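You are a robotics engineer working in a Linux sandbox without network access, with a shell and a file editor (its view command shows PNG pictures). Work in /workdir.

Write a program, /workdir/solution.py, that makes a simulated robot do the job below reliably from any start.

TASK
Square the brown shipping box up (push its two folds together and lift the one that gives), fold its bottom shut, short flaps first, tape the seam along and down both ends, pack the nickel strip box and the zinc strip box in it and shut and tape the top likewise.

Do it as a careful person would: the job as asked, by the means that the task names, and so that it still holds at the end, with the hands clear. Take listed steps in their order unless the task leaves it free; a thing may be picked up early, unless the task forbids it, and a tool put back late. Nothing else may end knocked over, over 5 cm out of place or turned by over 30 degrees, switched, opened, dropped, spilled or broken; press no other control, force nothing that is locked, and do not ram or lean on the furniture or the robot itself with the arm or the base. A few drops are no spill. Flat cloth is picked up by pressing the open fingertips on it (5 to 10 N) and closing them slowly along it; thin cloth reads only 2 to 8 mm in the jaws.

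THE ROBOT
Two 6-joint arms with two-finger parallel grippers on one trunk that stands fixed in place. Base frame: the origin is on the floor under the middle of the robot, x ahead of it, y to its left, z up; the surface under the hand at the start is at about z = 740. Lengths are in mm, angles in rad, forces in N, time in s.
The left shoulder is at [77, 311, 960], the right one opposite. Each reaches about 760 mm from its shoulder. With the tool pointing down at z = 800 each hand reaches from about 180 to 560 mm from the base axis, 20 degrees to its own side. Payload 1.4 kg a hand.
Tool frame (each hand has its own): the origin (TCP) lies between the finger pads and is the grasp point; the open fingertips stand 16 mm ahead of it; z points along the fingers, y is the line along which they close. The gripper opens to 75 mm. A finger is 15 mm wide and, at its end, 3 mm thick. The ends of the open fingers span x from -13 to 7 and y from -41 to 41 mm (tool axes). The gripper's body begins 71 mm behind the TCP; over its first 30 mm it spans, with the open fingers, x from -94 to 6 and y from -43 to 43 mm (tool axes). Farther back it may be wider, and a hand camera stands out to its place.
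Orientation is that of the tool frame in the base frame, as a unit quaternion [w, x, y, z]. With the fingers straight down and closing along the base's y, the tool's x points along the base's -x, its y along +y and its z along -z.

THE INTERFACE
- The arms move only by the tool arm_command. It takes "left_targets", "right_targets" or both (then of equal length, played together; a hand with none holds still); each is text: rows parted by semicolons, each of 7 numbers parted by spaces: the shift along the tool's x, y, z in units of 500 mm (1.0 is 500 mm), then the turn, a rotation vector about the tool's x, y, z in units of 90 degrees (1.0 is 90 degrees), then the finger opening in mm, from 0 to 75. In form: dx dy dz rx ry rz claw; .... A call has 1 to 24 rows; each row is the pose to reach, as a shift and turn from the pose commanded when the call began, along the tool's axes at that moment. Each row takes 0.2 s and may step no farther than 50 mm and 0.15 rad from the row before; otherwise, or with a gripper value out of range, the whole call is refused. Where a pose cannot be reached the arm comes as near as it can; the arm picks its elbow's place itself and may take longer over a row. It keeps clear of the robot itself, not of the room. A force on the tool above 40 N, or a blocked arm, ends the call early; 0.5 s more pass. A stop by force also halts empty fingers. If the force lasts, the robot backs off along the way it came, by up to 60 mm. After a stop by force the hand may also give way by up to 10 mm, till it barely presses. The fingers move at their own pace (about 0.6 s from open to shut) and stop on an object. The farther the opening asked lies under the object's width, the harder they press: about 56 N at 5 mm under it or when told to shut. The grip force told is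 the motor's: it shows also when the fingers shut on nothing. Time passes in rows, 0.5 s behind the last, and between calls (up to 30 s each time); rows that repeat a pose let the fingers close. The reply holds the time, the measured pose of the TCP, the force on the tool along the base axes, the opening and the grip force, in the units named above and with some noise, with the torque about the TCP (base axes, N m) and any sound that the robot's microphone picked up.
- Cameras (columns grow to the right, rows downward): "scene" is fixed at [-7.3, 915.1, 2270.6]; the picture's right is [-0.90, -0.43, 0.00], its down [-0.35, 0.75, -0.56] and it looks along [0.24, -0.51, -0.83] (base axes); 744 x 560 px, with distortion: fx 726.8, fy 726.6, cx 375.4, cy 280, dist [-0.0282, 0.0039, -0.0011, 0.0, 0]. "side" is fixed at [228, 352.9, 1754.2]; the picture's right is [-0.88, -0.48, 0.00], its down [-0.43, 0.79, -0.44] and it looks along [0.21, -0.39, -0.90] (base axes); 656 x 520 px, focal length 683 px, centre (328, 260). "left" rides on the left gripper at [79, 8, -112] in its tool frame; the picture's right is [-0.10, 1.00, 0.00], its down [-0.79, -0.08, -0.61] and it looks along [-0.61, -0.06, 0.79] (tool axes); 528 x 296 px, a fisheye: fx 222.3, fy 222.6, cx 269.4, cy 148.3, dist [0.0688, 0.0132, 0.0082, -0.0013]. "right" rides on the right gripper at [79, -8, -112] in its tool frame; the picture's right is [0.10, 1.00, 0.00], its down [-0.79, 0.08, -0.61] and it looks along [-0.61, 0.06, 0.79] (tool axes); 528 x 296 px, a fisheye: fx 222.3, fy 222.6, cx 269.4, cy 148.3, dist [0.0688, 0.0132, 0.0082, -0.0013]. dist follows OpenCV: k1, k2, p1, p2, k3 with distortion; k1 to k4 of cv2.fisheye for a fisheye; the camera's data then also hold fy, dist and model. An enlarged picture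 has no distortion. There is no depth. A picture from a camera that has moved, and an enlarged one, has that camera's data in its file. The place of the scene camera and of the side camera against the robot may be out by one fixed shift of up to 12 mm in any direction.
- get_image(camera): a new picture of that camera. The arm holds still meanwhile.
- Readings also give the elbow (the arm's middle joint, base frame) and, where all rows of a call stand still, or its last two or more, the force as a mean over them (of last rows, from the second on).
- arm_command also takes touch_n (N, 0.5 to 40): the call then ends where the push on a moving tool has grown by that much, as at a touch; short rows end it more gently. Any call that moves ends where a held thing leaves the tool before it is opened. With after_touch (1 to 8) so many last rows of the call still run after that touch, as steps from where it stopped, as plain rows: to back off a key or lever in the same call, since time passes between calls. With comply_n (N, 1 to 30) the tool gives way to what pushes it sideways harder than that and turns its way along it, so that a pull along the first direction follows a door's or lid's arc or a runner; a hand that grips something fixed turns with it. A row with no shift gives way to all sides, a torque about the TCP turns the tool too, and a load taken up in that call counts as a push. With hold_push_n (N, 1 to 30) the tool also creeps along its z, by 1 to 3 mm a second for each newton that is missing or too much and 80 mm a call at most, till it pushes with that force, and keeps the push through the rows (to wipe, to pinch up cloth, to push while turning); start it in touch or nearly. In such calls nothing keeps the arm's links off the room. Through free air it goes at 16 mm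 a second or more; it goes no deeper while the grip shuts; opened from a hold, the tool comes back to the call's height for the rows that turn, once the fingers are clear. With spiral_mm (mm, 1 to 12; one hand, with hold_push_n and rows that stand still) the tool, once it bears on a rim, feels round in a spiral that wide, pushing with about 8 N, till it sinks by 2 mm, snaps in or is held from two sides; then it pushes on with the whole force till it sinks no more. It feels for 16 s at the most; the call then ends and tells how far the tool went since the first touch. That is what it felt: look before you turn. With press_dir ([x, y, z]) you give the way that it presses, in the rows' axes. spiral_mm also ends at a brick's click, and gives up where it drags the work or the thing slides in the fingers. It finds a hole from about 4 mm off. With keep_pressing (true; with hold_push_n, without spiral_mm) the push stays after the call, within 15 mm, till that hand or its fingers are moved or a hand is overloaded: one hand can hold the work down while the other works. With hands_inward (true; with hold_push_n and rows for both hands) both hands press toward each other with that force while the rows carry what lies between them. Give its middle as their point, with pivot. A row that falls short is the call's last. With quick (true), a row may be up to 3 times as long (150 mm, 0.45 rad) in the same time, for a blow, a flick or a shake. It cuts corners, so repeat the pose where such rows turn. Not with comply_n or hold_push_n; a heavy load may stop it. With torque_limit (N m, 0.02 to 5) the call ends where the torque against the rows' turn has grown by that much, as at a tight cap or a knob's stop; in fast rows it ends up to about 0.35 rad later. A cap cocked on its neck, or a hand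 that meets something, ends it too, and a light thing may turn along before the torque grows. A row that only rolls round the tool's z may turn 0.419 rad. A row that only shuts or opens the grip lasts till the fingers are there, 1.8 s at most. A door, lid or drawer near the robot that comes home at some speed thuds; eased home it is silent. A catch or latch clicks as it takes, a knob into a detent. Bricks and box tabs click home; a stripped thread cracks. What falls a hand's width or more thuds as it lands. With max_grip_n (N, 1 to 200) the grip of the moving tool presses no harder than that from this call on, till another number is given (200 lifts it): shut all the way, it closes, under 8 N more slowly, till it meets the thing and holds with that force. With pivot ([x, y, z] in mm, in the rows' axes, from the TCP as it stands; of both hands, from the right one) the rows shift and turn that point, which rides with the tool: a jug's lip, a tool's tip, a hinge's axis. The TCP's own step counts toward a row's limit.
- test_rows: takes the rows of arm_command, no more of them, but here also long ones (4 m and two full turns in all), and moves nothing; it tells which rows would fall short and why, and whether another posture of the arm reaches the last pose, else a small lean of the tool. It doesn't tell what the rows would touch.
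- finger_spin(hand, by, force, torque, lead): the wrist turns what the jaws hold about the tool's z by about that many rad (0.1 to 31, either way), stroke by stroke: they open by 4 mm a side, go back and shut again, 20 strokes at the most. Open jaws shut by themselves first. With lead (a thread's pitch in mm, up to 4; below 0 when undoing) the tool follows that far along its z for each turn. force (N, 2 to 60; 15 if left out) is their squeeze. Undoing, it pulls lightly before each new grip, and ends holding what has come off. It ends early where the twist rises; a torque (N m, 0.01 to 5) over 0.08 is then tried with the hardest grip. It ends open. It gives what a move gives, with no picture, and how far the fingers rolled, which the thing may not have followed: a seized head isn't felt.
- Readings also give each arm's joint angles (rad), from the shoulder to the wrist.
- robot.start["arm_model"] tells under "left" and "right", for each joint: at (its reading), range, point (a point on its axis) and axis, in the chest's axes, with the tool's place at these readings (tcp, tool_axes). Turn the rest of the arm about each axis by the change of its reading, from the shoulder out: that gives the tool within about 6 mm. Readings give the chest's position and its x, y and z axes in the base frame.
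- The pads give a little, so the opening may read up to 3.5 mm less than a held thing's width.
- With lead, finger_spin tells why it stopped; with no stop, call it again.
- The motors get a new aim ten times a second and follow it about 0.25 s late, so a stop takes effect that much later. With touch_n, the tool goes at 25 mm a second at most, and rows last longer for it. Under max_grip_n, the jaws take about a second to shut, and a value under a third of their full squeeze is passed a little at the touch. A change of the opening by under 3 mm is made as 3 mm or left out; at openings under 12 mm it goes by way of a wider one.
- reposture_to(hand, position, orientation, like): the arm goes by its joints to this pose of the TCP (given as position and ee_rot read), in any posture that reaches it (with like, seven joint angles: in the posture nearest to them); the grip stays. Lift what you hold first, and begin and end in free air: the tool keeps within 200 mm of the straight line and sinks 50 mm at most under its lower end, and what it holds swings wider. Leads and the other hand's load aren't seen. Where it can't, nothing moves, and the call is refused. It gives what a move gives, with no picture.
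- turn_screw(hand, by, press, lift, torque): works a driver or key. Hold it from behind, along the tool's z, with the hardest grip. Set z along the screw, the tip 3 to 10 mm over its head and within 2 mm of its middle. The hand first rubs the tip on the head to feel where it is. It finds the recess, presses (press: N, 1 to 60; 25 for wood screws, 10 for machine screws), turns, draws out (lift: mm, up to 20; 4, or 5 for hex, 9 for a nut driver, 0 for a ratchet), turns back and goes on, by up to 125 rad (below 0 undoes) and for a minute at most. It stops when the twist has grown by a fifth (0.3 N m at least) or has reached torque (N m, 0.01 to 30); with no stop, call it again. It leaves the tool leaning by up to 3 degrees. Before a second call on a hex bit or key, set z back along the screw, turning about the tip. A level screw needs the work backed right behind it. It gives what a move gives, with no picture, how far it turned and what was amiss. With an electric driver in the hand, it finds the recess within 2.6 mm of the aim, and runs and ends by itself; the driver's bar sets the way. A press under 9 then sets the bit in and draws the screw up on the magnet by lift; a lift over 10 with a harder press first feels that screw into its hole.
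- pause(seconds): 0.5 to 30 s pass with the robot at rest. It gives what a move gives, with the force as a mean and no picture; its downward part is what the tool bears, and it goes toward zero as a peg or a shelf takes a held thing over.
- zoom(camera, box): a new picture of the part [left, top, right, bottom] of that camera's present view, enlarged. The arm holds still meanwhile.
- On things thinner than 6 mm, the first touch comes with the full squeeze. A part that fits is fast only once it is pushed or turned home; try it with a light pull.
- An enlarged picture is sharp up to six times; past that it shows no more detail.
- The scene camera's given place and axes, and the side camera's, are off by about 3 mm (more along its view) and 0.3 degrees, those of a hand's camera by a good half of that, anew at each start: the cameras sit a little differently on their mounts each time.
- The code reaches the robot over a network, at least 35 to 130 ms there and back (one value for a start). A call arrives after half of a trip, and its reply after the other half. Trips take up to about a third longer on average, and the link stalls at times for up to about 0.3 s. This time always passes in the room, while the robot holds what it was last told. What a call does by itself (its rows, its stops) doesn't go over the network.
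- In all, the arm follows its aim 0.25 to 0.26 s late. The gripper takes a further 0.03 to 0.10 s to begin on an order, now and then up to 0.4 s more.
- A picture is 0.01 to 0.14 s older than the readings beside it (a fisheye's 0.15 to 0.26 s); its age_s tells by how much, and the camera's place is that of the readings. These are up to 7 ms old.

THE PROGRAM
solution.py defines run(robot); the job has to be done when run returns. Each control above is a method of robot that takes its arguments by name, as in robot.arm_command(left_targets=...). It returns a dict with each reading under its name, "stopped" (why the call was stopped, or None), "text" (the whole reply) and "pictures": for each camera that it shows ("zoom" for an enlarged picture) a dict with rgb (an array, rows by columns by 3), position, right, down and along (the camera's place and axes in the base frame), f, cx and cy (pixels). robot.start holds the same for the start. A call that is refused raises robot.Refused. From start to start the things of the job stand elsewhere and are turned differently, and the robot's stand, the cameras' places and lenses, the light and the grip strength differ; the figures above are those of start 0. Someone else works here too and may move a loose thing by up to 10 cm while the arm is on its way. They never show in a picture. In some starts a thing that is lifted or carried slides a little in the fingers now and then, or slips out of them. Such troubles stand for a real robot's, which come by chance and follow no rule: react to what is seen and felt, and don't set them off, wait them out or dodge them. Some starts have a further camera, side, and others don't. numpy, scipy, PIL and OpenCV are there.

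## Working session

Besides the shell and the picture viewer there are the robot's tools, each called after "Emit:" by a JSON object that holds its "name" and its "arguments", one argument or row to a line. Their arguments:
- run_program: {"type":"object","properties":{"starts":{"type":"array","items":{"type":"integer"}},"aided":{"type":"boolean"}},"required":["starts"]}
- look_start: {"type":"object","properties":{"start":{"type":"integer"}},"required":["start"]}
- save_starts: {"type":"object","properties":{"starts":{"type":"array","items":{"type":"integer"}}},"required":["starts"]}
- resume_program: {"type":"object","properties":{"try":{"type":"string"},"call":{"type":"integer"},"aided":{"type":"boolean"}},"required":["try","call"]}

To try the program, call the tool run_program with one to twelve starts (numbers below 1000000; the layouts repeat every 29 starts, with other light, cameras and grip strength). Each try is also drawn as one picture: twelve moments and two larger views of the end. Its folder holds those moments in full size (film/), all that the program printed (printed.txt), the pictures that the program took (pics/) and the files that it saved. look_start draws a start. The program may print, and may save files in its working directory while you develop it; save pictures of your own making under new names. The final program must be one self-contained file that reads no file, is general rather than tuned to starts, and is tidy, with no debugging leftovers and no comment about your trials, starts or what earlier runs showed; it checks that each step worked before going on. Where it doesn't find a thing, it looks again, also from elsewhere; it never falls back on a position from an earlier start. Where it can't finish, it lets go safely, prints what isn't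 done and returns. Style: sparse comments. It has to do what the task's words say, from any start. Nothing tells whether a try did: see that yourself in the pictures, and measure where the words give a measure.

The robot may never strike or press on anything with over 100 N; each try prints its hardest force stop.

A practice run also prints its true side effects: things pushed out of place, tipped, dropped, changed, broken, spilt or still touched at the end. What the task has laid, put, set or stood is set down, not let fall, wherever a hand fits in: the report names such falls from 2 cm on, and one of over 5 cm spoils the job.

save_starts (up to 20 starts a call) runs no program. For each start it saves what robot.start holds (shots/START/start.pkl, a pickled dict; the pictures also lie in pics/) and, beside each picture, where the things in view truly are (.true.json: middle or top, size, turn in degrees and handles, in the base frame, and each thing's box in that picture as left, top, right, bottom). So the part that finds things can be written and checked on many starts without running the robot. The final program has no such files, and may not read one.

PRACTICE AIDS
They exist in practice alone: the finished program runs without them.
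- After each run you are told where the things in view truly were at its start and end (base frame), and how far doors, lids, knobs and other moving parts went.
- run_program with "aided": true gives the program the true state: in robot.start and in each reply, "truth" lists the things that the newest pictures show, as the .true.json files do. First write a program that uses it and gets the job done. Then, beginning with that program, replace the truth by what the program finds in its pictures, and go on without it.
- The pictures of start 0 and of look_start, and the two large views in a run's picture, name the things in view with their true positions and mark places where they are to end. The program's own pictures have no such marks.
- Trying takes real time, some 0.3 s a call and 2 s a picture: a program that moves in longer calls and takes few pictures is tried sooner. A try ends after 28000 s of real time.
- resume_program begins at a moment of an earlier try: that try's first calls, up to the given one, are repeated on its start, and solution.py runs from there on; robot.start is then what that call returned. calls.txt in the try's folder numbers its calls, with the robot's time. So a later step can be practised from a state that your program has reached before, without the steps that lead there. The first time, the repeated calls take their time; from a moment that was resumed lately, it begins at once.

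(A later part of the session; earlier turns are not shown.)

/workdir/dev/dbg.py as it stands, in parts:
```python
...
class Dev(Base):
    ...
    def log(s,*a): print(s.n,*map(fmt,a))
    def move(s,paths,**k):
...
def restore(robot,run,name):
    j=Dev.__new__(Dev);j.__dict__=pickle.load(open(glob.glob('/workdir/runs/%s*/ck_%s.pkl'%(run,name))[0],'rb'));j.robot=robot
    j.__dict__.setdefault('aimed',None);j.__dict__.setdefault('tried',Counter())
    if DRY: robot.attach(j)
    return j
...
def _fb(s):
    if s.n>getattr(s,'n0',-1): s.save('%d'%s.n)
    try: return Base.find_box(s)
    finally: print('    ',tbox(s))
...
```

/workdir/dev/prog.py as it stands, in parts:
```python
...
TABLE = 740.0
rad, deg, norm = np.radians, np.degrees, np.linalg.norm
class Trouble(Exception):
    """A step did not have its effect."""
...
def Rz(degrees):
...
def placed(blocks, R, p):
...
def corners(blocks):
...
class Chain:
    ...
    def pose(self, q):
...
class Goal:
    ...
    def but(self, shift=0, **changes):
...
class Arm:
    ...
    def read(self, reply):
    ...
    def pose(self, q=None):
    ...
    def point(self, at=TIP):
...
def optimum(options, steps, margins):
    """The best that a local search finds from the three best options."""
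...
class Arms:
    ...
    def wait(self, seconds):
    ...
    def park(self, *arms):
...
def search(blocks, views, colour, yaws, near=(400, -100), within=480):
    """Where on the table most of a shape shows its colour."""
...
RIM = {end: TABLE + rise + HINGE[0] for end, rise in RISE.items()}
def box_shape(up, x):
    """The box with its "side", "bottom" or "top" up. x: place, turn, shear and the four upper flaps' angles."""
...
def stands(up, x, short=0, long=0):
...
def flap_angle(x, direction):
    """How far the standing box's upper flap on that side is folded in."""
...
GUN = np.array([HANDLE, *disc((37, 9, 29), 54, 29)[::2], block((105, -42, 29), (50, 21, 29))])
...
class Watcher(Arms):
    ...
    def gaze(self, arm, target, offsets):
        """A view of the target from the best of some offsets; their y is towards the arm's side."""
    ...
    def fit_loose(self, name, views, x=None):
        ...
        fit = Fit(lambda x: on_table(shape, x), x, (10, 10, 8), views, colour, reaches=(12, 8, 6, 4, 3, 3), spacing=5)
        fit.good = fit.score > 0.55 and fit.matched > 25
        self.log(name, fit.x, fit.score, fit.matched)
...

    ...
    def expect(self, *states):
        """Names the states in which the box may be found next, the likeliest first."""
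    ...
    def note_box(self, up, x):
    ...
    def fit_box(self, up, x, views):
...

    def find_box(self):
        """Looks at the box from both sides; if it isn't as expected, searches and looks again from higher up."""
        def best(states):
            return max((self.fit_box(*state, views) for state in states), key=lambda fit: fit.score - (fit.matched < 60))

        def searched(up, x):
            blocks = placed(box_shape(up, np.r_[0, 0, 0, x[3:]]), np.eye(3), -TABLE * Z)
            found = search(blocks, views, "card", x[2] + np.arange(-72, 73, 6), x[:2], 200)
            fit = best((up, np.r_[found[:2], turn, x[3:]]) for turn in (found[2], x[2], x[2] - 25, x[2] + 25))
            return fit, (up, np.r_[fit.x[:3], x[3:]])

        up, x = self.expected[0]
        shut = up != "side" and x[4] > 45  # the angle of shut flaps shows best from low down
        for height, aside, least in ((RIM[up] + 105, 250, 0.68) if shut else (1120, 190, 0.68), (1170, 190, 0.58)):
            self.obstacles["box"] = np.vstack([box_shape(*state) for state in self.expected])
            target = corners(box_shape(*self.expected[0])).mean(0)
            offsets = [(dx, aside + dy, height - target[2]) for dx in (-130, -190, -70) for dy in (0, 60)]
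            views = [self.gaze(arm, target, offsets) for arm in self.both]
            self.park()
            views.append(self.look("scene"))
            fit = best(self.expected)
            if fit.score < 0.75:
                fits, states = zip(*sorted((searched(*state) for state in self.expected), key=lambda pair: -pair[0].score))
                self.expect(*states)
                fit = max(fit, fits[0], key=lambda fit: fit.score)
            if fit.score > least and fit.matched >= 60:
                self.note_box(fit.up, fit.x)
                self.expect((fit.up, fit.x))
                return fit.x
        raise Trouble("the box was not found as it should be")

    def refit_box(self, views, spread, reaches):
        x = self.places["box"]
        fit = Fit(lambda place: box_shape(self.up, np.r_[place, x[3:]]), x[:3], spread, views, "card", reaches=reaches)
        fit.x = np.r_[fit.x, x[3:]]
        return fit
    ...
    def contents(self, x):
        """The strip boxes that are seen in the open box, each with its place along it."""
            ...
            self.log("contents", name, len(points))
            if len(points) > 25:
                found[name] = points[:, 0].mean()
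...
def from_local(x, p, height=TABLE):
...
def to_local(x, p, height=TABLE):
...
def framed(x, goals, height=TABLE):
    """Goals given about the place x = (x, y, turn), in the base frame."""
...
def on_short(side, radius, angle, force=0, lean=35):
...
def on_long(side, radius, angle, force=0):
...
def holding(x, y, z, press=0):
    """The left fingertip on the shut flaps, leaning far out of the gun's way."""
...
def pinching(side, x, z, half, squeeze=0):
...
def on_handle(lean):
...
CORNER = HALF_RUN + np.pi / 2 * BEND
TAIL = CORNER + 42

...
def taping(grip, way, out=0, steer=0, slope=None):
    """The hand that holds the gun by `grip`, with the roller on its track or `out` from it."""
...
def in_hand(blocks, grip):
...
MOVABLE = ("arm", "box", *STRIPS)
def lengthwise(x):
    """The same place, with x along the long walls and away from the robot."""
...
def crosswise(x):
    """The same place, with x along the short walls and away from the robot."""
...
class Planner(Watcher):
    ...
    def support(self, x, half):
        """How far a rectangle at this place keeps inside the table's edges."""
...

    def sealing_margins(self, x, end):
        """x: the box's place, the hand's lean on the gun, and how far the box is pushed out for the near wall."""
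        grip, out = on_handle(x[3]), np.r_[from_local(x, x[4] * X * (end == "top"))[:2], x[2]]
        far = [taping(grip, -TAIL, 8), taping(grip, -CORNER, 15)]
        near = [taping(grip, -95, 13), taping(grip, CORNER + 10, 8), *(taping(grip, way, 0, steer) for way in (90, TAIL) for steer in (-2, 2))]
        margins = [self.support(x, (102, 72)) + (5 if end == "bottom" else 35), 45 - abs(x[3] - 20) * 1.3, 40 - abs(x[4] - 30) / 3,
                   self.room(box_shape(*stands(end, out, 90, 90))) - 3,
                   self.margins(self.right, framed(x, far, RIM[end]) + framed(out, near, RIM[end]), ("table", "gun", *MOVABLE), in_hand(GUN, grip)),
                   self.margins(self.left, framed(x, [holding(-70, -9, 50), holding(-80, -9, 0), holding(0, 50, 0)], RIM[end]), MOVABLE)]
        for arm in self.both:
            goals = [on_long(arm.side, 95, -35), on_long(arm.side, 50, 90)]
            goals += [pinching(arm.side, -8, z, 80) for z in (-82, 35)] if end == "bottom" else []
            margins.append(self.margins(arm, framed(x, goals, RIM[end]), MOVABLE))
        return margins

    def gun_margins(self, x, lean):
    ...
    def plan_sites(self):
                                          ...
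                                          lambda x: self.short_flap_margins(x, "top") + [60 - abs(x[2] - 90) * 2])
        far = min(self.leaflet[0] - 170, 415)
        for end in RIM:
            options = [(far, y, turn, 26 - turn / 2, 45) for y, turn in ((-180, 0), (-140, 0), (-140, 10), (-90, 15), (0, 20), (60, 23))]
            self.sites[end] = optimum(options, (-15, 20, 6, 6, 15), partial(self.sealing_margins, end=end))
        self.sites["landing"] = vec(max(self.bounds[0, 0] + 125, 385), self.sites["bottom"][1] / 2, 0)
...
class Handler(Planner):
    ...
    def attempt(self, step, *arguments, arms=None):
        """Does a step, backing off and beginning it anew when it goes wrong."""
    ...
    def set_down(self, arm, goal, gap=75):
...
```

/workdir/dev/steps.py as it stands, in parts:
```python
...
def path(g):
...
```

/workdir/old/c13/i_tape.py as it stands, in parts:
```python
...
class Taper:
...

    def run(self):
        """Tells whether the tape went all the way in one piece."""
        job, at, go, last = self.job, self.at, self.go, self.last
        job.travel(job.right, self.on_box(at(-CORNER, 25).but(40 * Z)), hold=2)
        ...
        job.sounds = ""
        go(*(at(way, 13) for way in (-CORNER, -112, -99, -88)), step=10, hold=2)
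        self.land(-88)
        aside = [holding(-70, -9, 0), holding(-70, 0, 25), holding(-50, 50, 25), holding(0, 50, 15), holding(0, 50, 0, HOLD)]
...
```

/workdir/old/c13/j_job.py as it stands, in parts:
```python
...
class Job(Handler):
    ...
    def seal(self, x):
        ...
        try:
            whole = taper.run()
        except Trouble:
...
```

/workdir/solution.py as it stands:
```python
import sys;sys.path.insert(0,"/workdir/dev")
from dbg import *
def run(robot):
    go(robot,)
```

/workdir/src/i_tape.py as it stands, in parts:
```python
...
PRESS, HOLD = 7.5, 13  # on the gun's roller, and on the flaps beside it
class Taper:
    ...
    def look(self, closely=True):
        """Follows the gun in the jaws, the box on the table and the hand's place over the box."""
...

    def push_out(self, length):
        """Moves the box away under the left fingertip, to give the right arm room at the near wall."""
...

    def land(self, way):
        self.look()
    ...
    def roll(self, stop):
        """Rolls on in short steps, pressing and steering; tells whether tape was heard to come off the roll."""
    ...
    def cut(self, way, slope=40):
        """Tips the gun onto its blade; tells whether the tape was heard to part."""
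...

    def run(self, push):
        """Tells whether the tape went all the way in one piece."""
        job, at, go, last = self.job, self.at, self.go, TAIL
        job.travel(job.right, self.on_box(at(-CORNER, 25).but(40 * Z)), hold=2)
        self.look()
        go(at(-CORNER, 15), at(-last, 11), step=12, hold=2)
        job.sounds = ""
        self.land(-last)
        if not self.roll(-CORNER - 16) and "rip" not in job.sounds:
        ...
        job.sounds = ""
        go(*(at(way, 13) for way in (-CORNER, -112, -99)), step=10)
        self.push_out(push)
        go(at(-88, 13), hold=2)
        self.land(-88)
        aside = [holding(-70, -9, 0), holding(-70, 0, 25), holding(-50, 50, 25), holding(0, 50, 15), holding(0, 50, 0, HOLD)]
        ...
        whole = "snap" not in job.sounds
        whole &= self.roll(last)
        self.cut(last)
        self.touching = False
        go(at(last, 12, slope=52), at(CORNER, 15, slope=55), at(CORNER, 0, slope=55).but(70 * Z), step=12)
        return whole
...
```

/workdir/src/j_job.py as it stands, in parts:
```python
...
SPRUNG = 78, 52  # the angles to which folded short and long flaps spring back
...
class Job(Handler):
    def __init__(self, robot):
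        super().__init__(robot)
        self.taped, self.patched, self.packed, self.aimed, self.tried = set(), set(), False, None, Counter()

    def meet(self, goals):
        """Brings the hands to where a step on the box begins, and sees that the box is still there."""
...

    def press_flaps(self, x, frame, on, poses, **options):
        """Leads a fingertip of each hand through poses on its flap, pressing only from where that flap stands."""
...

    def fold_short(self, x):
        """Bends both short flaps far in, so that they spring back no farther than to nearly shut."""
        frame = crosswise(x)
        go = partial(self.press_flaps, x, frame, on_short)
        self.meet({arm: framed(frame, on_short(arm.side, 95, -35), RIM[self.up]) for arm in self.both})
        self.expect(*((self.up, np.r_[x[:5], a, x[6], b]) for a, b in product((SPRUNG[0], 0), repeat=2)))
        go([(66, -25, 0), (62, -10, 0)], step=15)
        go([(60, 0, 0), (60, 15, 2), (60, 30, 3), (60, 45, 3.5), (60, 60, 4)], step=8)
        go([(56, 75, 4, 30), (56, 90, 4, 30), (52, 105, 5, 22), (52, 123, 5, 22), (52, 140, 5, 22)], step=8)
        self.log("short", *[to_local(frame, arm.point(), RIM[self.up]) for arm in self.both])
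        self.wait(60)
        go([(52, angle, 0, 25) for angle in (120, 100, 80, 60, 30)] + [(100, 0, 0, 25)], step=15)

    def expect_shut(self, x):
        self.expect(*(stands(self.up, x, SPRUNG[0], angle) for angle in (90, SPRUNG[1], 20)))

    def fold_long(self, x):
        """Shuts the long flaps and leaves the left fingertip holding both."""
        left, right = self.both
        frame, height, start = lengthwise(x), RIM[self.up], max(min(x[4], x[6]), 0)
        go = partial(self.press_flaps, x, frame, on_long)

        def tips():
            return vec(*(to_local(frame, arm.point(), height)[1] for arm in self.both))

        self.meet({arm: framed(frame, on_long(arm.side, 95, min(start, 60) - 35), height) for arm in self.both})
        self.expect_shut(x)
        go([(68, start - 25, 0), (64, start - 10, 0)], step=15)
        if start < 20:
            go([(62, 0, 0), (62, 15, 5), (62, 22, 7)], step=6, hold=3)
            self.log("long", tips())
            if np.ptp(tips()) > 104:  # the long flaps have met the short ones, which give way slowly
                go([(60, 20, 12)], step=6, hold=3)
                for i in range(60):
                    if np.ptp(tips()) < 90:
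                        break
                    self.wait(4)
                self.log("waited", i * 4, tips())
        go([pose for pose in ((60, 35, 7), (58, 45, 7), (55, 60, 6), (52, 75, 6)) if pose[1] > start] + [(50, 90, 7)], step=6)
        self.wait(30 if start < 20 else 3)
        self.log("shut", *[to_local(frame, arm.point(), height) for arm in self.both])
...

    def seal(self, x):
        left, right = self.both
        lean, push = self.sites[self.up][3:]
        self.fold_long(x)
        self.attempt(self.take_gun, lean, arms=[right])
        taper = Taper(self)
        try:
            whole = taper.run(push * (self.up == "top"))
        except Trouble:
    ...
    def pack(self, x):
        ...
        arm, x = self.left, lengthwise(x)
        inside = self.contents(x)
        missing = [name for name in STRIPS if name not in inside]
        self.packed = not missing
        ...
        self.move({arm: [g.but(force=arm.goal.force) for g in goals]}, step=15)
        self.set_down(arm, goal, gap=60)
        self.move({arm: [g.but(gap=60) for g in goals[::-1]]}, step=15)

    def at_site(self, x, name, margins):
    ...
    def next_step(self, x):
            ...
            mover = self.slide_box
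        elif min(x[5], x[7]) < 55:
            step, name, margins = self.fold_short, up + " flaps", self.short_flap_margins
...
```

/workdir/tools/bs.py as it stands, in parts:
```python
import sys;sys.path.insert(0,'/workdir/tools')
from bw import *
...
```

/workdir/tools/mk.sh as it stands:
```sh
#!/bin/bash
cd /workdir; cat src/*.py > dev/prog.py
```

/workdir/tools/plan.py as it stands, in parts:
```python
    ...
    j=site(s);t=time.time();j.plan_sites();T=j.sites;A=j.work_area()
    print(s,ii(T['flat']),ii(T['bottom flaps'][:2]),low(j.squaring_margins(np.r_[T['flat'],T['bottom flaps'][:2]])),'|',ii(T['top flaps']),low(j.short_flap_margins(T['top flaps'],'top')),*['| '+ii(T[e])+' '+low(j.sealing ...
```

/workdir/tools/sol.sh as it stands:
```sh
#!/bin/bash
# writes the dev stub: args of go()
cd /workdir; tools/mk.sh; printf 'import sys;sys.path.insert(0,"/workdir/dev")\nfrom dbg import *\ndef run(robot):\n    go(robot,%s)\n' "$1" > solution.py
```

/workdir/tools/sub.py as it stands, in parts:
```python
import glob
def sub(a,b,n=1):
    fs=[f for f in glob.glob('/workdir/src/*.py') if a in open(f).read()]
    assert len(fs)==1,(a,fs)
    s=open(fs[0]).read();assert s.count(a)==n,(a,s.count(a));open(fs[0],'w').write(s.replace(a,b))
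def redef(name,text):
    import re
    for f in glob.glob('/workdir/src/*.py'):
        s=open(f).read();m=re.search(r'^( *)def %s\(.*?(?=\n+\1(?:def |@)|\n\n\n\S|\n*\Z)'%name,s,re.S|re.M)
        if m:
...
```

View /workdir/view/b.png

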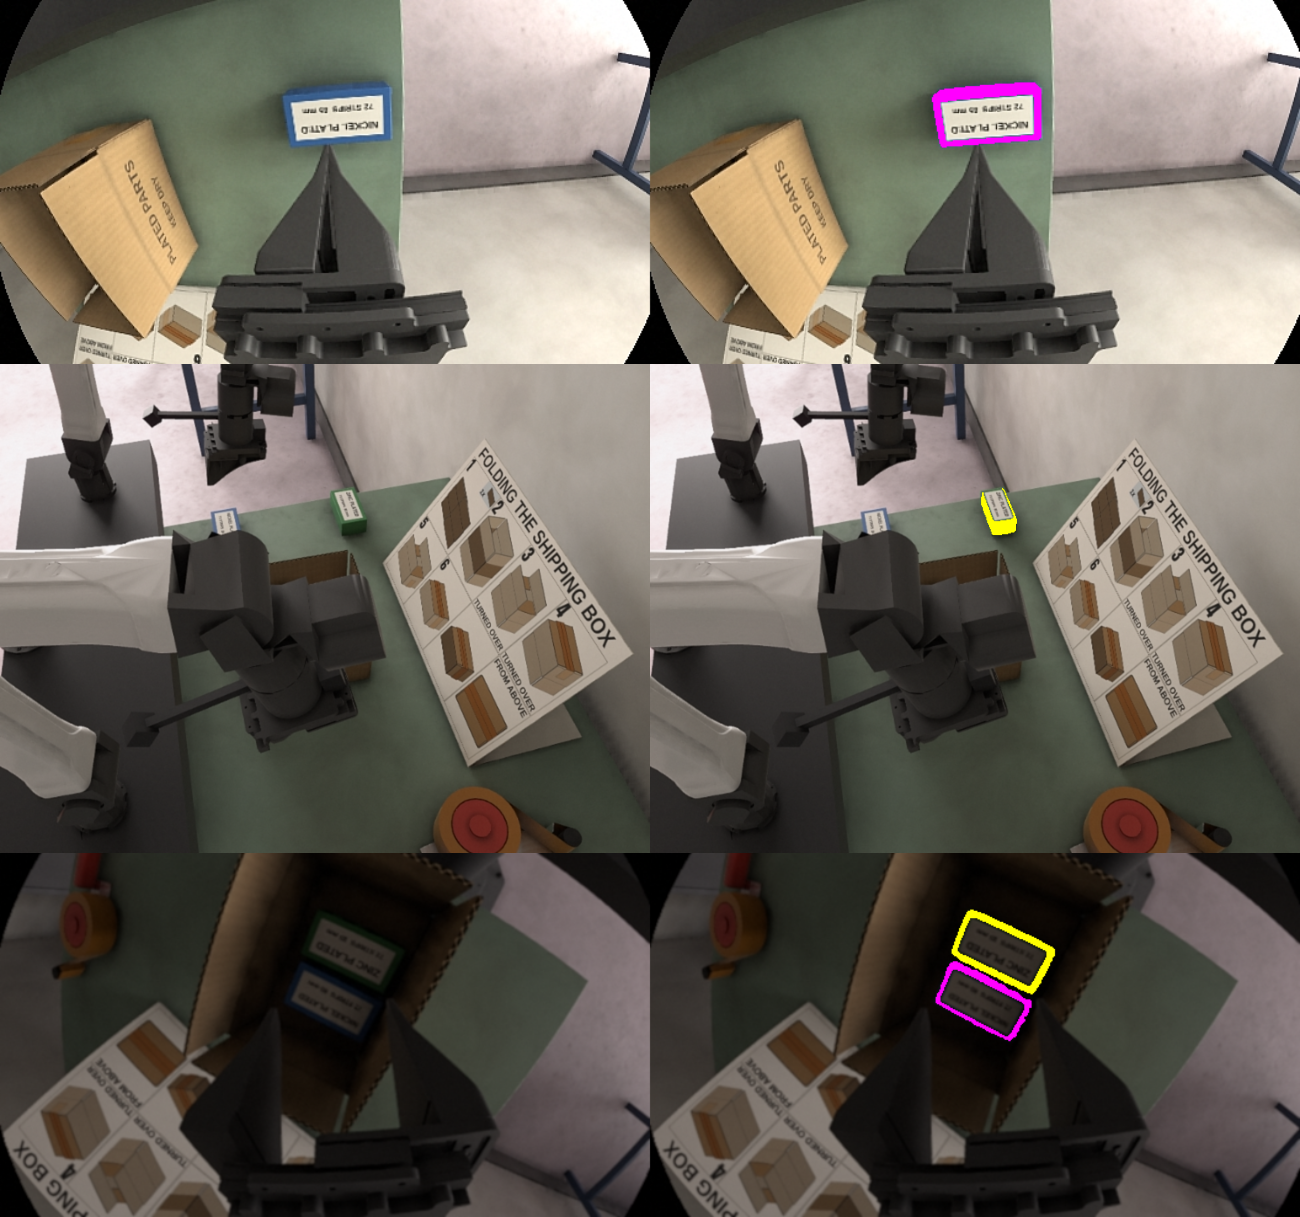

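```bash
cd /workdir; cat > /tmp/e.py <<'E'
import sys;sys.path.insert(0,'/workdir/tools')
from sub import *
import re
# no push
s=open('/workdir/src/i_tape.py').read()
a=s.index('    def push_out');b=s.index('    def land')
open('/workdir/src/i_tape.py','w').write(s[:a]+s[b:])
sub('TAIL = CORNER + 42','FIRST, LAST = -CORNER - 42, CORNER + 37')
sub('''    def run(self, push):
        """Tells whether the tape went all the way in one piece."""
        job, at, go, last = self.job, self.at, self.go, TAIL''','''    def run(self):
        """Tells whether the tape went all the way in one piece."""
        job, at, go = self.job, self.at, self.go''')
sub('at(-last, 11)','at(FIRST, 11)');sub('self.land(-last)','self.land(FIRST)')
sub('''        go(*(at(way, 13) for way in (-CORNER, -112, -99)), step=10)
        self.push_out(push)
        go(at(-88, 13), hold=2)
''','''        go(*(at(way, 13) for way in (-CORNER, -112, -99, -88)), step=10, hold=2)
''')
sub('self.roll(last)','self.roll(LAST)');sub('self.cut(last)','self.cut(LAST)');sub('at(last, 12','at(LAST, 12')
sub('''        lean, push = self.sites[self.up][3:]
''','');sub('self.attempt(self.take_gun, lean, arms=[right])','self.attempt(self.take_gun, self.sites[self.up][3], arms=[right])')
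sub('taper.run(push * (self.up == "top"))','taper.run()')
redef('sealing_margins','''
    def sealing_margins(self, x, end):
        """x: the box's place and the hand's lean on the gun."""
        grip = on_handle(x[3])
        rolling = [taping(grip, FIRST, 8), taping(grip, -CORNER, 15), taping(grip, -95, 13), taping(grip, CORNER + 10, 8),
                   *(taping(grip, way, 0, steer) for way in (90, LAST) for steer in (-2, 2))]
        margins = [self.support(x, (102, 72)) + (5 if end == "bottom" else 35), 45 - abs(x[3] - 20) * 1.6,
                   self.margins(self.right, framed(x, rolling, RIM[end]), ("table", "gun", *MOVABLE), in_hand(GUN, grip)),
                   self.margins(self.left, framed(x, [holding(-70, -9, 50), holding(-70, -9, 0), holding(0, 50, 0)], RIM[end]), MOVABLE)]
        for arm in self.both:
            goals = [on_long(arm.side, 95, -35), on_long(arm.side, 50, 90)]
            goals += [pinching(arm.side, -8, z, 80) for z in (-82, 35)] if end == "bottom" else []
            margins.append(self.margins(arm, framed(x, goals, RIM[end]), MOVABLE))
        return margins
''')
sub('''        far = min(self.leaflet[0] - 170, 415)
        for end in RIM:
            options = [(far, y, turn, 26 - turn / 2, 45) for y, turn in ((-180, 0), (-140, 0), (-140, 10), (-90, 15), (0, 20), (60, 23))]
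            self.sites[end] = optimum(options, (-15, 20, 6, 6, 15), partial(self.sealing_margins, end=end))''','''        far = min(self.leaflet[0] - 165, 430)
        for end in RIM:
            options = [(far, y, turn, 24 - turn / 2) for y, turn in ((-180, 0), (-140, 0), (-120, 10), (-90, 15), (-60, 20), (0, 20), (60, 23))]
            self.sites[end] = optimum(options, (-15, 20, 6, 6), partial(self.sealing_margins, end=end))''')
# loose things
sub('fit.good = fit.score > 0.55 and fit.matched > 25','fit.good = any(good > max(25, 0.55 * shown) for good, shown in (fit.counts[0], np.sum(fit.counts, axis=0)))')
sub('if len(points) > 25:','if len(points) > 10:')
sub('''        inside = self.contents(x)
''','''        inside = {**self.inside, **self.contents(x)}
''')
sub('''        self.set_down(arm, goal, gap=60)
''','''        self.set_down(arm, goal, gap=60)
        self.inside[name] = along
''')
sub('''        self.taped, self.patched, self.packed, self.aimed, self.tried = set(), set(), False, None, Counter()''','''        self.taped, self.patched, self.inside, self.packed = set(), set(), {}, False
        self.aimed, self.tried = None, Counter()''')
# find_box prior
redef('find_box','''
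    def find_box(self):
        """Looks at the box from both sides; if it isn't as expected, searches and looks again from higher up."""
        def best(fits):
            return max(fits, key=lambda fit: fit.score - (fit.matched < 60))

        def likeliest(fits):
            return fits[0] if fits[0].score > best(fits).score - 0.04 and fits[0].matched >= 60 else best(fits)

        def searched(up, x):
            blocks = placed(box_shape(up, np.r_[0, 0, 0, x[3:]]), np.eye(3), -TABLE * Z)
            found = search(blocks, views, "card", x[2] + np.arange(-72, 73, 6), x[:2], 200)
            return best(self.fit_box(up, np.r_[found[:2], turn, x[3:]], views) for turn in (found[2], x[2], x[2] - 25, x[2] + 25))

        up, x = self.expected[0]
        shut = up != "side" and x[4] > 45  # the angle of shut flaps shows best from low down
        for height, aside, least in ((RIM[up] + 105, 250, 0.68) if shut else (1120, 190, 0.68), (1170, 190, 0.58)):
            self.obstacles["box"] = np.vstack([box_shape(*state) for state in self.expected])
            target = corners(box_shape(*self.expected[0])).mean(0)
            offsets = [(dx, aside + dy, height - target[2]) for dx in (-130, -190, -70) for dy in (0, 60)]
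            views = [self.gaze(arm, target, offsets) for arm in self.both]
            self.park()
            views.append(self.look("scene"))
            fits = [self.fit_box(*state, views) for state in self.expected]
            if best(fits).score < 0.75:
                fits = [best([fit, searched(*state)]) for fit, state in zip(fits, self.expected)]
            fit = likeliest(fits)
            if fit.score > least and fit.matched >= 60:
                self.note_box(fit.up, fit.x)
                self.expect((fit.up, fit.x))
                return fit.x
            states = [(up, np.r_[f.x[:3], x[3:]]) for f, (up, x) in zip(fits, self.expected)]
            self.expect(states.pop(fits.index(fit)), *states)
        raise Trouble("the box was not found as it should be")
''')
sub('''        elif min(x[5], x[7]) < 55:''','''        elif min(x[5], x[7]) < 55 and self.tried["fold_short", up] < 4:''')
# flaps
s=open('/workdir/src/j_job.py').read()
a=s.index('    def press_flaps');b=s.index('    def seal(')
s=s[:a]+'''    def fold_short(self, x):
        """Bends both short flaps far in, so that they spring back no farther than to nearly shut."""
        def way(arm, *poses):
            least = flap_angle(x, Rz(frame[2]) @ Y * arm.side) - 10
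            goals = [on_short(arm.side, radius, angle, force * (angle > least), *lean) for radius, angle, force, *lean in poses]
            return framed(frame, goals, RIM[self.up])

        def go(*poses, step):
            self.move({arm: way(arm, *poses) for arm in self.both}, step=step)

        frame = crosswise(x)
        self.meet({arm: way(arm, (95, -35, 0))[0] for arm in self.both})
        self.expect(*((self.up, np.r_[x[:5], a, x[6], b]) for a, b in product((SPRUNG[0], 0), repeat=2)))
        go((66, -25, 0), (62, -10, 0), step=15)
        go((60, 0, 0), (60, 15, 2), (60, 30, 3), (60, 45, 3.5), (60, 60, 4), step=8)
        go((56, 75, 4, 30), (56, 90, 4, 30), (52, 105, 5, 22), (52, 123, 5, 22), (52, 140, 5, 22), step=8)
        self.wait(60)
        go(*((52, angle, 0, 25) for angle in (120, 100, 80, 60, 30)), (100, 0, 0, 25), step=15)

    def expect_shut(self, x):
        self.expect(*(stands(self.up, x, SPRUNG[0], angle) for angle in (90, SPRUNG[1], 20)))

    def follow_box(self, frame, angle):
        """The frame of the box after it has slid aside under fingers that hold its long flaps at an angle."""
        fit = self.fit_box(*stands(self.up, frame, SPRUNG[0], angle), [self.look(who) for who in self.eyes])
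        aside = to_local(frame, np.r_[fit.x[:2], 0])[1] * (fit.score > 0.5)
        return np.r_[from_local(frame, aside * Y)[:2], frame[2]], aside

    def fold_long(self, x):
        """Shuts the long flaps; one that is caught on a short flap follows after the other has pressed that down."""
        def way(arm, *poses):
            return framed(frame, [on_long(arm.side, *pose) for pose in poses], height)

        def go(*poses):
            self.move({arm: way(arm, *poses) for arm in self.both}, step=6, hold=3)

        def span():
            return norm(self.left.point() - self.right.point())

        frame, height = lengthwise(x), RIM[self.up]
        angles = {arm: np.clip(flap_angle(x, Rz(frame[2]) @ Y * arm.side), 0, 60) for arm in self.both}
        fresh = min(angles.values()) < 25
        self.meet({arm: way(arm, (95, angles[arm] - 35))[0] for arm in self.both})
        self.expect_shut(x)
        self.move({arm: way(arm, (68, angles[arm] - 25), (64, angles[arm] - 10)) for arm in self.both}, step=15)
        if max(angles.values()) < 25:
            go((62, 0, 0), (62, 15, 5), (62, 22, 7))
            self.log("long", span())
            if span() > 104:  # both have met the short flaps, which give way slowly
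                go((60, 20, 12))
                for i in range(90):
                    if span() < 92:
                        break
                    self.wait(4)
                else:
                    self.expect(stands(self.up, x), stands(self.up, x, SPRUNG[0]))
                    raise Trouble("the short flaps are in the way")
                self.log("waited", i * 4, span())
            go((60, 33, 7))
            frame, aside = self.follow_box(frame, 35)
            self.log("aside", aside, span())
            angles = {arm: 33 + 1.3 * aside * arm.side for arm in self.both}
        order = sorted(self.both, key=angles.get, reverse=True)
        for arms in [order] if angles[order[0]] - angles[order[1]] < 15 else [order[:1], order[1:]]:
            poses = (62, 15, 5), (62, 22, 7), (60, 35, 7), (58, 45, 7), (55, 60, 6), (52, 75, 6), (50, 90, 7 if len(arms) > 1 else 10)
            self.move({arm: way(arm, *(pose for pose in poses if pose[1] > angles[arms[-1]])) for arm in arms}, step=6, hold=3)
        self.wait(30 if fresh else 3)
        frame, aside = self.follow_box(frame, 90)
        self.log("shut", aside, *[to_local(frame, arm.point(), height) for arm in self.both])
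        self.expect_shut(frame)
        if not all(-11 < arm.point()[2] - height < 15 for arm in self.both):
            raise Trouble("the long flaps are not shut")
        self.note_box(*stands(self.up, frame, 90, 90))

    def hold_shut(self):
        """Lays the left fingertip across both long flaps, to free the right hand."""
        left, right = self.both
        x, height = self.places["box"], RIM[self.up]
        self.move({left: framed(x, [on_long(1, 54, 70), on_long(1, 54, 45), holding(-70, 10, 62), holding(-70, -9, 52)], height)}, step=15)
        self.move({left: framed(x, [holding(-70, -9, 30), holding(-70, -9, 10, 4), holding(-70, -9, 0, 9)], height)}, step=8, hold=2)
        self.move({left: left.goal.but(force=-HOLD * Z), right: [right.goal.but(force=0 * Z), framed(x, on_long(-1, 70, 45), height)]}, step=15)
        self.log("held", to_local(x, left.point(), height))
        if left.point()[2] < height - 12:
            raise Trouble("the fingertip has slipped between the flaps")

'''+s[b:]
open('/workdir/src/j_job.py','w').write(s)
sub('''        self.fold_long(x)
''','''        self.fold_long(x)
        self.hold_shut()
''')
E
python3 /tmp/e.py; sed -i "s/j.__dict__.setdefault('aimed',None);/j.__dict__.setdefault('aimed',None);j.__dict__.setdefault('inside',{});/" dev/dbg.py; tools/mk.sh; grep -n "TAIL" src/*.py; (python3 tools/plan.py 19 1 4 7 & python3 tools/plan.py 5 8 15 18; wait)
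```

```text
5 (394,-65,-2) (332,-68) 30#7.5 | (365,-80,90) 54#3.0 | (402,-184,-6,29) 26#5.0 | (396,-93,19,44) 5#2.14 | (-23,-37) 26s
8 (393,57,4) (308,-36) 25#7.5 | (365,80,90) 54#2.0 | (398,-169,-3,29) 26#5.0 | (401,-39,17,14) 7#2.15 | (-27,-29) 24s
15 (398,-17,-8) (338,-89) 29#7.5 | (365,-80,90) 54#3.0 | (398,-171,-3,29) 26#5.0 | (424,-93,10,18) 10#2.0 | (-31,-37) 26s
18 (393,19,-1) (304,-52) 29#7.5 | (365,80,90) 54#2.0 | (399,-175,-4,29) 26#5.0 | (410,-61,14,16) 8#2.0 | (40,-30) 26s
19 (370,17,0) (335,-69) 14#0.0 | (365,80,90) 48#0.0 | (384,-169,-4,24) 16#2.8 | (380,68,22,15) -4#2.8 | (20,-60) 26s
1 (388,93,4) (317,-25) 19#7.5 | (365,80,90) 54#2.0 | (391,-152,-0,29) 26#5.0 | (394,42,20,13) 7#2.0 | (-31,-60) 25s
4 (393,41,2) (307,-44) 27#7.5 | (365,80,90) 54#2.0 | (397,-168,-3,29) 26#5.0 | (397,39,19,13) 6#2.0 | (-8,-55) 26s
7 (407,-54,-11) (389,-127) 26#7.5 | (392,-101,88) 47#1.0 | (411,-190,-6,30) 25#5.0 | (451,-167,0,22) 11#2.0 | (-46,-12) 27s
```

```bash
cd /workdir; python3 - <<'E'
import sys;sys.path.insert(0,'/workdir/tools')
from sub import *
sub('45 - abs(x[3] - 20) * 1.6,','45 - abs(x[3] - 20) * 1.3, (38 - x[3]) * 4,')
E
tools/sol.sh ""; (python3 tools/plan.py 19 & python3 tools/plan.py 5; wait)
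```

```text
5 (394,-65,-2) (332,-68) 30#7.5 | (365,-80,90) 54#3.0 | (404,-189,-6,29) 26#6.0 | (399,-35,17,14) 6#3.15 | (-23,-37) 27s
19 (370,17,0) (335,-69) 14#0.0 | (365,80,90) 48#0.0 | (390,-200,-10,22) 17#3.8 | (380,68,22,15) -4#3.8 | (20,-60) 28s
```

Emit:
{"name": "run_program", "arguments": {
  "starts": [106,88,91,92,102,105,68,72,65,89,93,96],
  "aided": true
}}

```text
start 106: the program ran to its end; ended at 1940 s after 1063 calls; force stops 0; side effects: none; picture: runs/104_start106/film.png
truly, at the start (base frame, mm): brown shipping box middle [372.0, -94.0, 742.0], turned -93.0 degrees; nickel strip box middle [236.0, 193.0, 758.0], turned -93.0 degrees; brown shipping box inside top [332.0, -92.0, 813.0], turned -93.0 degrees; zinc strip box middle [343.0, 91.0, 758.0], turned 113.0 degrees; brown shipping box back bottom flap middle [284.0, -230.0, 751.0], turned to 0.0 degrees (shut 90.0, open 0.0); brown shipping box front bottom flap middle [291.0, -91.0, 742.0], turned to 0.0 degrees (shut 90.0, open 0.0); brown shipping box left bottom flap middle [296.0, -61.0, 748.0], turned to 0.0 degrees (shut 90.0, open 0.0); brown shipping box back wall middle [365.0, -234.0, 751.0], turned to 178.0 degrees (shut 90.0, open 0.0); brown shipping box left wall middle [373.0, -64.0, 748.0], turned to 2.0 degrees (shut 90.0, open 0.0); brown shipping box right bottom flap middle [287.0, -261.0, 744.0], turned to -0.0 degrees (shut 90.0, open 0.0); brown shipping box right wall middle [364.0, -264.0, 744.0], turned to 2.0 degrees (shut 90.0, open 0.0); brown shipping box left top flap middle [451.0, -68.0, 748.0], turned to 0.0 degrees (shut 90.0, open 0.0); brown shipping box back top flap middle [447.0, -238.0, 751.0], turned to 0.0 degrees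 (shut 90.0, open 0.0); brown shipping box front top flap middle [453.0, -98.0, 742.0], turned to 0.0 degrees (shut 90.0, open 0.0); brown shipping box right top flap middle [441.0, -268.0, 744.0], turned to -0.0 degrees (shut 90.0, open 0.0); box leaflet middle [625.0, -102.0, 873.0], turned -82.0 degrees
truly, at the end (base frame, mm): brown shipping box middle [352.0, 141.0, 787.0], turned 20.0 degrees; nickel strip box middle [409.0, 86.0, 765.0], turned 110.0 degrees; brown shipping box inside top [377.0, 74.0, 748.0], turned 20.0 degrees; zinc strip box middle [356.0, 74.0, 764.0], turned 110.0 degrees; brown shipping box front top flap middle [364.0, 108.0, 833.0], turned to 90.3 degrees (shut 90.0, open 0.0); red tape gun middle [417.0, -427.0, 769.0], turned 9.0 degrees; brown shipping box left top flap middle [315.0, 51.0, 829.0], turned to 90.0 degrees (shut 90.0, open 0.0); brown shipping box right top flap middle [439.0, 97.0, 829.0], turned to 90.0 degrees (shut 90.0, open 0.0); brown shipping box back top flap middle [390.0, 40.0, 833.0], turned to 89.8 degrees (shut 90.0, open 0.0); brown shipping box front bottom flap middle [364.0, 108.0, 742.0], turned to 90.0 degrees (shut 90.0, open 0.0); brown shipping box left wall middle [281.0, 39.0, 787.0], turned to 89.7 degrees (shut 90.0, open 0.0); brown shipping box right wall middle [472.0, 110.0, 787.0], turned to 89.7 degrees (shut 90.0, open 0.0); brown shipping box left bottom flap middle [315.0, 51.0, 745.0], turned to 89.7 degrees (shut 90.0, open 0.0); brown shipping box back bottom flap middle [390.0, 40.0, 742.0], turned to 90.0 degrees (shut 90.0, open 0.0); brown shipping box back wall middle [402.0, 7.0, 787.0], turned to 90.3 degrees (shut 90.0, open 0.0); box leaflet middle [627.0, -102.0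, 873.0], turned -82.0 degrees
truly, parts that move: brown shipping box back bottom flap turns from 90 (shut) to 0 (open) degrees: 0 at the start, -2 to 90.4 on the way, 90 at the end; brown shipping box front bottom flap turns from 90 (shut) to 0 (open) degrees: 0 at the start, -0.3 to 90.3 on the way, 90 at the end; brown shipping box left bottom flap turns from 90 (shut) to 0 (open) degrees: 0 at the start, 0 to 142 on the way, 89.7 at the end; brown shipping box back wall turns from 90 (shut) to 0 (open) degrees: 178 at the start, 45 to 178 on the way, 90.3 at the end; brown shipping box left wall turns from 90 (shut) to 0 (open) degrees: 2 at the start, 2 to 135 on the way, 89.7 at the end; brown shipping box right bottom flap turns from 90 (shut) to 0 (open) degrees: -0 at the start, -0 to 143.4 on the way, 89.7 at the end; brown shipping box right wall turns from 90 (shut) to 0 (open) degrees: 2 at the start, 2 to 135 on the way, 89.7 at the end; brown shipping box left top flap turns from 90 (shut) to 0 (open) degrees: 0 at the start, 0 to 129.3 on the way, 90 at the end

start 88: the program ran to its end; ended at 1734 s after 907 calls; force stops 0; side effects: none; picture: runs/104_start88/film.png
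truly, at the start (base frame, mm): brown shipping box middle [293.0, -8.0, 742.0], turned -67.0 degrees; nickel strip box middle [236.0, 174.0, 758.0], turned -59.0 degrees; brown shipping box inside top [257.0, -24.0, 813.0], turned -67.0 degrees; zinc strip box middle [372.0, 180.0, 758.0], turned -52.0 degrees; brown shipping box left bottom flap middle [210.0, -11.0, 748.0], turned to 0.0 degrees (shut 90.0, open 0.0); brown shipping box front bottom flap middle [219.0, -40.0, 742.0], turned to 0.0 degrees (shut 90.0, open 0.0); brown shipping box left wall middle [282.0, 19.0, 748.0], turned to 2.0 degrees (shut 90.0, open 0.0); brown shipping box back wall middle [349.0, -137.0, 751.0], turned to 178.0 degrees (shut 90.0, open 0.0); brown shipping box back bottom flap middle [274.0, -169.0, 751.0], turned to 0.0 degrees (shut 90.0, open 0.0); brown shipping box left top flap middle [353.0, 50.0, 748.0], turned to 0.0 degrees (shut 90.0, open 0.0); brown shipping box front top flap middle [368.0, 24.0, 742.0], turned to 0.0 degrees (shut 90.0, open 0.0); brown shipping box right bottom flap middle [289.0, -195.0, 744.0], turned to -0.0 degrees (shut 90.0, open 0.0); brown shipping box right wall middle [361.0, -165.0, 744.0], turned to 2.0 degrees (shut 90.0, open 0.0); brown shipping box back top flap middle [423.0, -105.0, 751.0], turned to 0.0 degrees (shut 90.0, open 0.0); brown shipping box right top flap middle [432.0, -134.0, 744.0], turned to -0.0 degrees (shut 90.0, open 0.0); red tape gun middle [375.0, -344.0, 769.0], turned 6.0 degrees
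truly, at the end (base frame, mm): brown shipping box middle [368.0, 60.0, 787.0], turned 17.0 degrees; nickel strip box middle [420.0, 5.0, 765.0], turned -73.0 degrees; brown shipping box inside top [389.0, -9.0, 748.0], turned 17.0 degrees; zinc strip box middle [369.0, -12.0, 764.0], turned -73.0 degrees; red tape gun middle [376.0, -343.0, 769.0], turned 7.0 degrees; brown shipping box left top flap middle [326.0, -29.0, 829.0], turned to 90.0 degrees (shut 90.0, open 0.0); brown shipping box back top flap middle [400.0, -43.0, 833.0], turned to 90.1 degrees (shut 90.0, open 0.0); brown shipping box back wall middle [411.0, -78.0, 787.0], turned to 90.3 degrees (shut 90.0, open 0.0); brown shipping box front top flap middle [379.0, 25.0, 833.0], turned to 90.3 degrees (shut 90.0, open 0.0); brown shipping box left wall middle [292.0, -39.0, 787.0], turned to 89.7 degrees (shut 90.0, open 0.0); brown shipping box left bottom flap middle [326.0, -29.0, 745.0], turned to 89.7 degrees (shut 90.0, open 0.0); brown shipping box right top flap middle [453.0, 11.0, 829.0], turned to 90.0 degrees (shut 90.0, open 0.0); brown shipping box back bottom flap middle [400.0, -43.0, 742.0], turned to 90.0 degrees (shut 90.0, open 0.0); brown shipping box front bottom flap middle [379.0, 25.0, 742.0], turned to 90.0 degrees (shut 90.0, open 0.0); brown shipping box right wall middle [487.0, 21.0, 787.0], turned to 89.7 degrees (shut 90.0, open 0.0)
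truly, parts that move: brown shipping box left bottom flap turns from 90 (shut) to 0 (open) degrees: 0 at the start, 0 to 142.3 on the way, 89.7 at the end; brown shipping box front bottom flap turns from 90 (shut) to 0 (open) degrees: 0 at the start, -0.4 to 90.3 on the way, 90 at the end; brown shipping box left wall turns from 90 (shut) to 0 (open) degrees: 2 at the start, 2 to 135 on the way, 89.7 at the end; brown shipping box back wall turns from 90 (shut) to 0 (open) degrees: 178 at the start, 45 to 178 on the way, 90.3 at the end; brown shipping box back bottom flap turns from 90 (shut) to 0 (open) degrees: 0 at the start, -3.1 to 90.4 on the way, 90 at the end; brown shipping box left top flap turns from 90 (shut) to 0 (open) degrees: 0 at the start, 0 to 129.3 on the way, 90 at the end; brown shipping box front top flap turns from 90 (shut) to 0 (open) degrees: 0 at the start, -0.8 to 90.3 on the way, 90.3 at the end; brown shipping box right bottom flap turns from 90 (shut) to 0 (open) degrees: -0 at the start, -0 to 143.5 on the way, 89.7 at the end

start 91: the program ran to its end; ended at 1576 s after 835 calls; force stops 0; side effects: none; picture: runs/104_start91/film.png
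truly, at the start (base frame, mm): brown shipping box middle [284.0, -54.0, 742.0], turned -93.0 degrees; nickel strip box middle [266.0, 149.0, 758.0], turned -128.0 degrees; brown shipping box inside top [245.0, -52.0, 813.0], turned -93.0 degrees; zinc strip box middle [485.0, 115.0, 758.0], turned 0.0 degrees; brown shipping box back wall middle [277.0, -194.0, 751.0], turned to 178.0 degrees (shut 90.0, open 0.0); brown shipping box back top flap middle [358.0, -198.0, 751.0], turned to 0.0 degrees (shut 90.0, open 0.0); brown shipping box front top flap middle [365.0, -59.0, 742.0], turned to 0.0 degrees (shut 90.0, open 0.0); brown shipping box right wall middle [276.0, -224.0, 744.0], turned to 2.0 degrees (shut 90.0, open 0.0); brown shipping box left wall middle [286.0, -24.0, 748.0], turned to 2.0 degrees (shut 90.0, open 0.0); brown shipping box right top flap middle [353.0, -228.0, 744.0], turned to -0.0 degrees (shut 90.0, open 0.0); brown shipping box left top flap middle [363.0, -28.0, 748.0], turned to 0.0 degrees (shut 90.0, open 0.0); brown shipping box back bottom flap middle [196.0, -190.0, 751.0], turned to 0.0 degrees (shut 90.0, open 0.0); brown shipping box front bottom flap middle [203.0, -50.0, 742.0], turned to 0.0 degrees (shut 90.0, open 0.0); brown shipping box right bottom flap middle [198.0, -220.0, 744.0], turned to -0.0 degrees (shut 90.0, open 0.0); brown shipping box left bottom flap middle [208.0, -21.0, 748.0], turned to 0.0 degrees (shut 90.0, open 0.0); red tape gun middle [322.0, -404.0, 769.0], turned 9.0 degrees
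truly, at the end (base frame, mm): brown shipping box middle [374.0, 138.0, 787.0], turned 16.0 degrees; nickel strip box middle [420.0, 95.0, 765.0], turned 105.0 degrees; brown shipping box inside top [394.0, 69.0, 748.0], turned 16.0 degrees; zinc strip box middle [362.0, 59.0, 765.0], turned 106.0 degrees; red tape gun middle [328.0, -401.0, 769.0], turned 9.0 degrees; brown shipping box front top flap middle [384.0, 104.0, 833.0], turned to 90.3 degrees (shut 90.0, open 0.0); brown shipping box left top flap middle [330.0, 51.0, 829.0], turned to 90.0 degrees (shut 90.0, open 0.0); brown shipping box right top flap middle [457.0, 87.0, 829.0], turned to 90.0 degrees (shut 90.0, open 0.0); brown shipping box left wall middle [296.0, 41.0, 787.0], turned to 89.7 degrees (shut 90.0, open 0.0); brown shipping box back top flap middle [404.0, 34.0, 833.0], turned to 89.5 degrees (shut 90.0, open 0.0); brown shipping box front bottom flap middle [384.0, 104.0, 742.0], turned to 90.0 degrees (shut 90.0, open 0.0); brown shipping box right wall middle [492.0, 97.0, 787.0], turned to 89.7 degrees (shut 90.0, open 0.0); brown shipping box left bottom flap middle [330.0, 51.0, 745.0], turned to 89.7 degrees (shut 90.0, open 0.0); brown shipping box back wall middle [414.0, 0.0, 787.0], turned to 90.3 degrees (shut 90.0, open 0.0); brown shipping box back bottom flap middle [404.0, 34.0, 742.0], turned to 90.0 degrees (shut 90.0, open 0.0)
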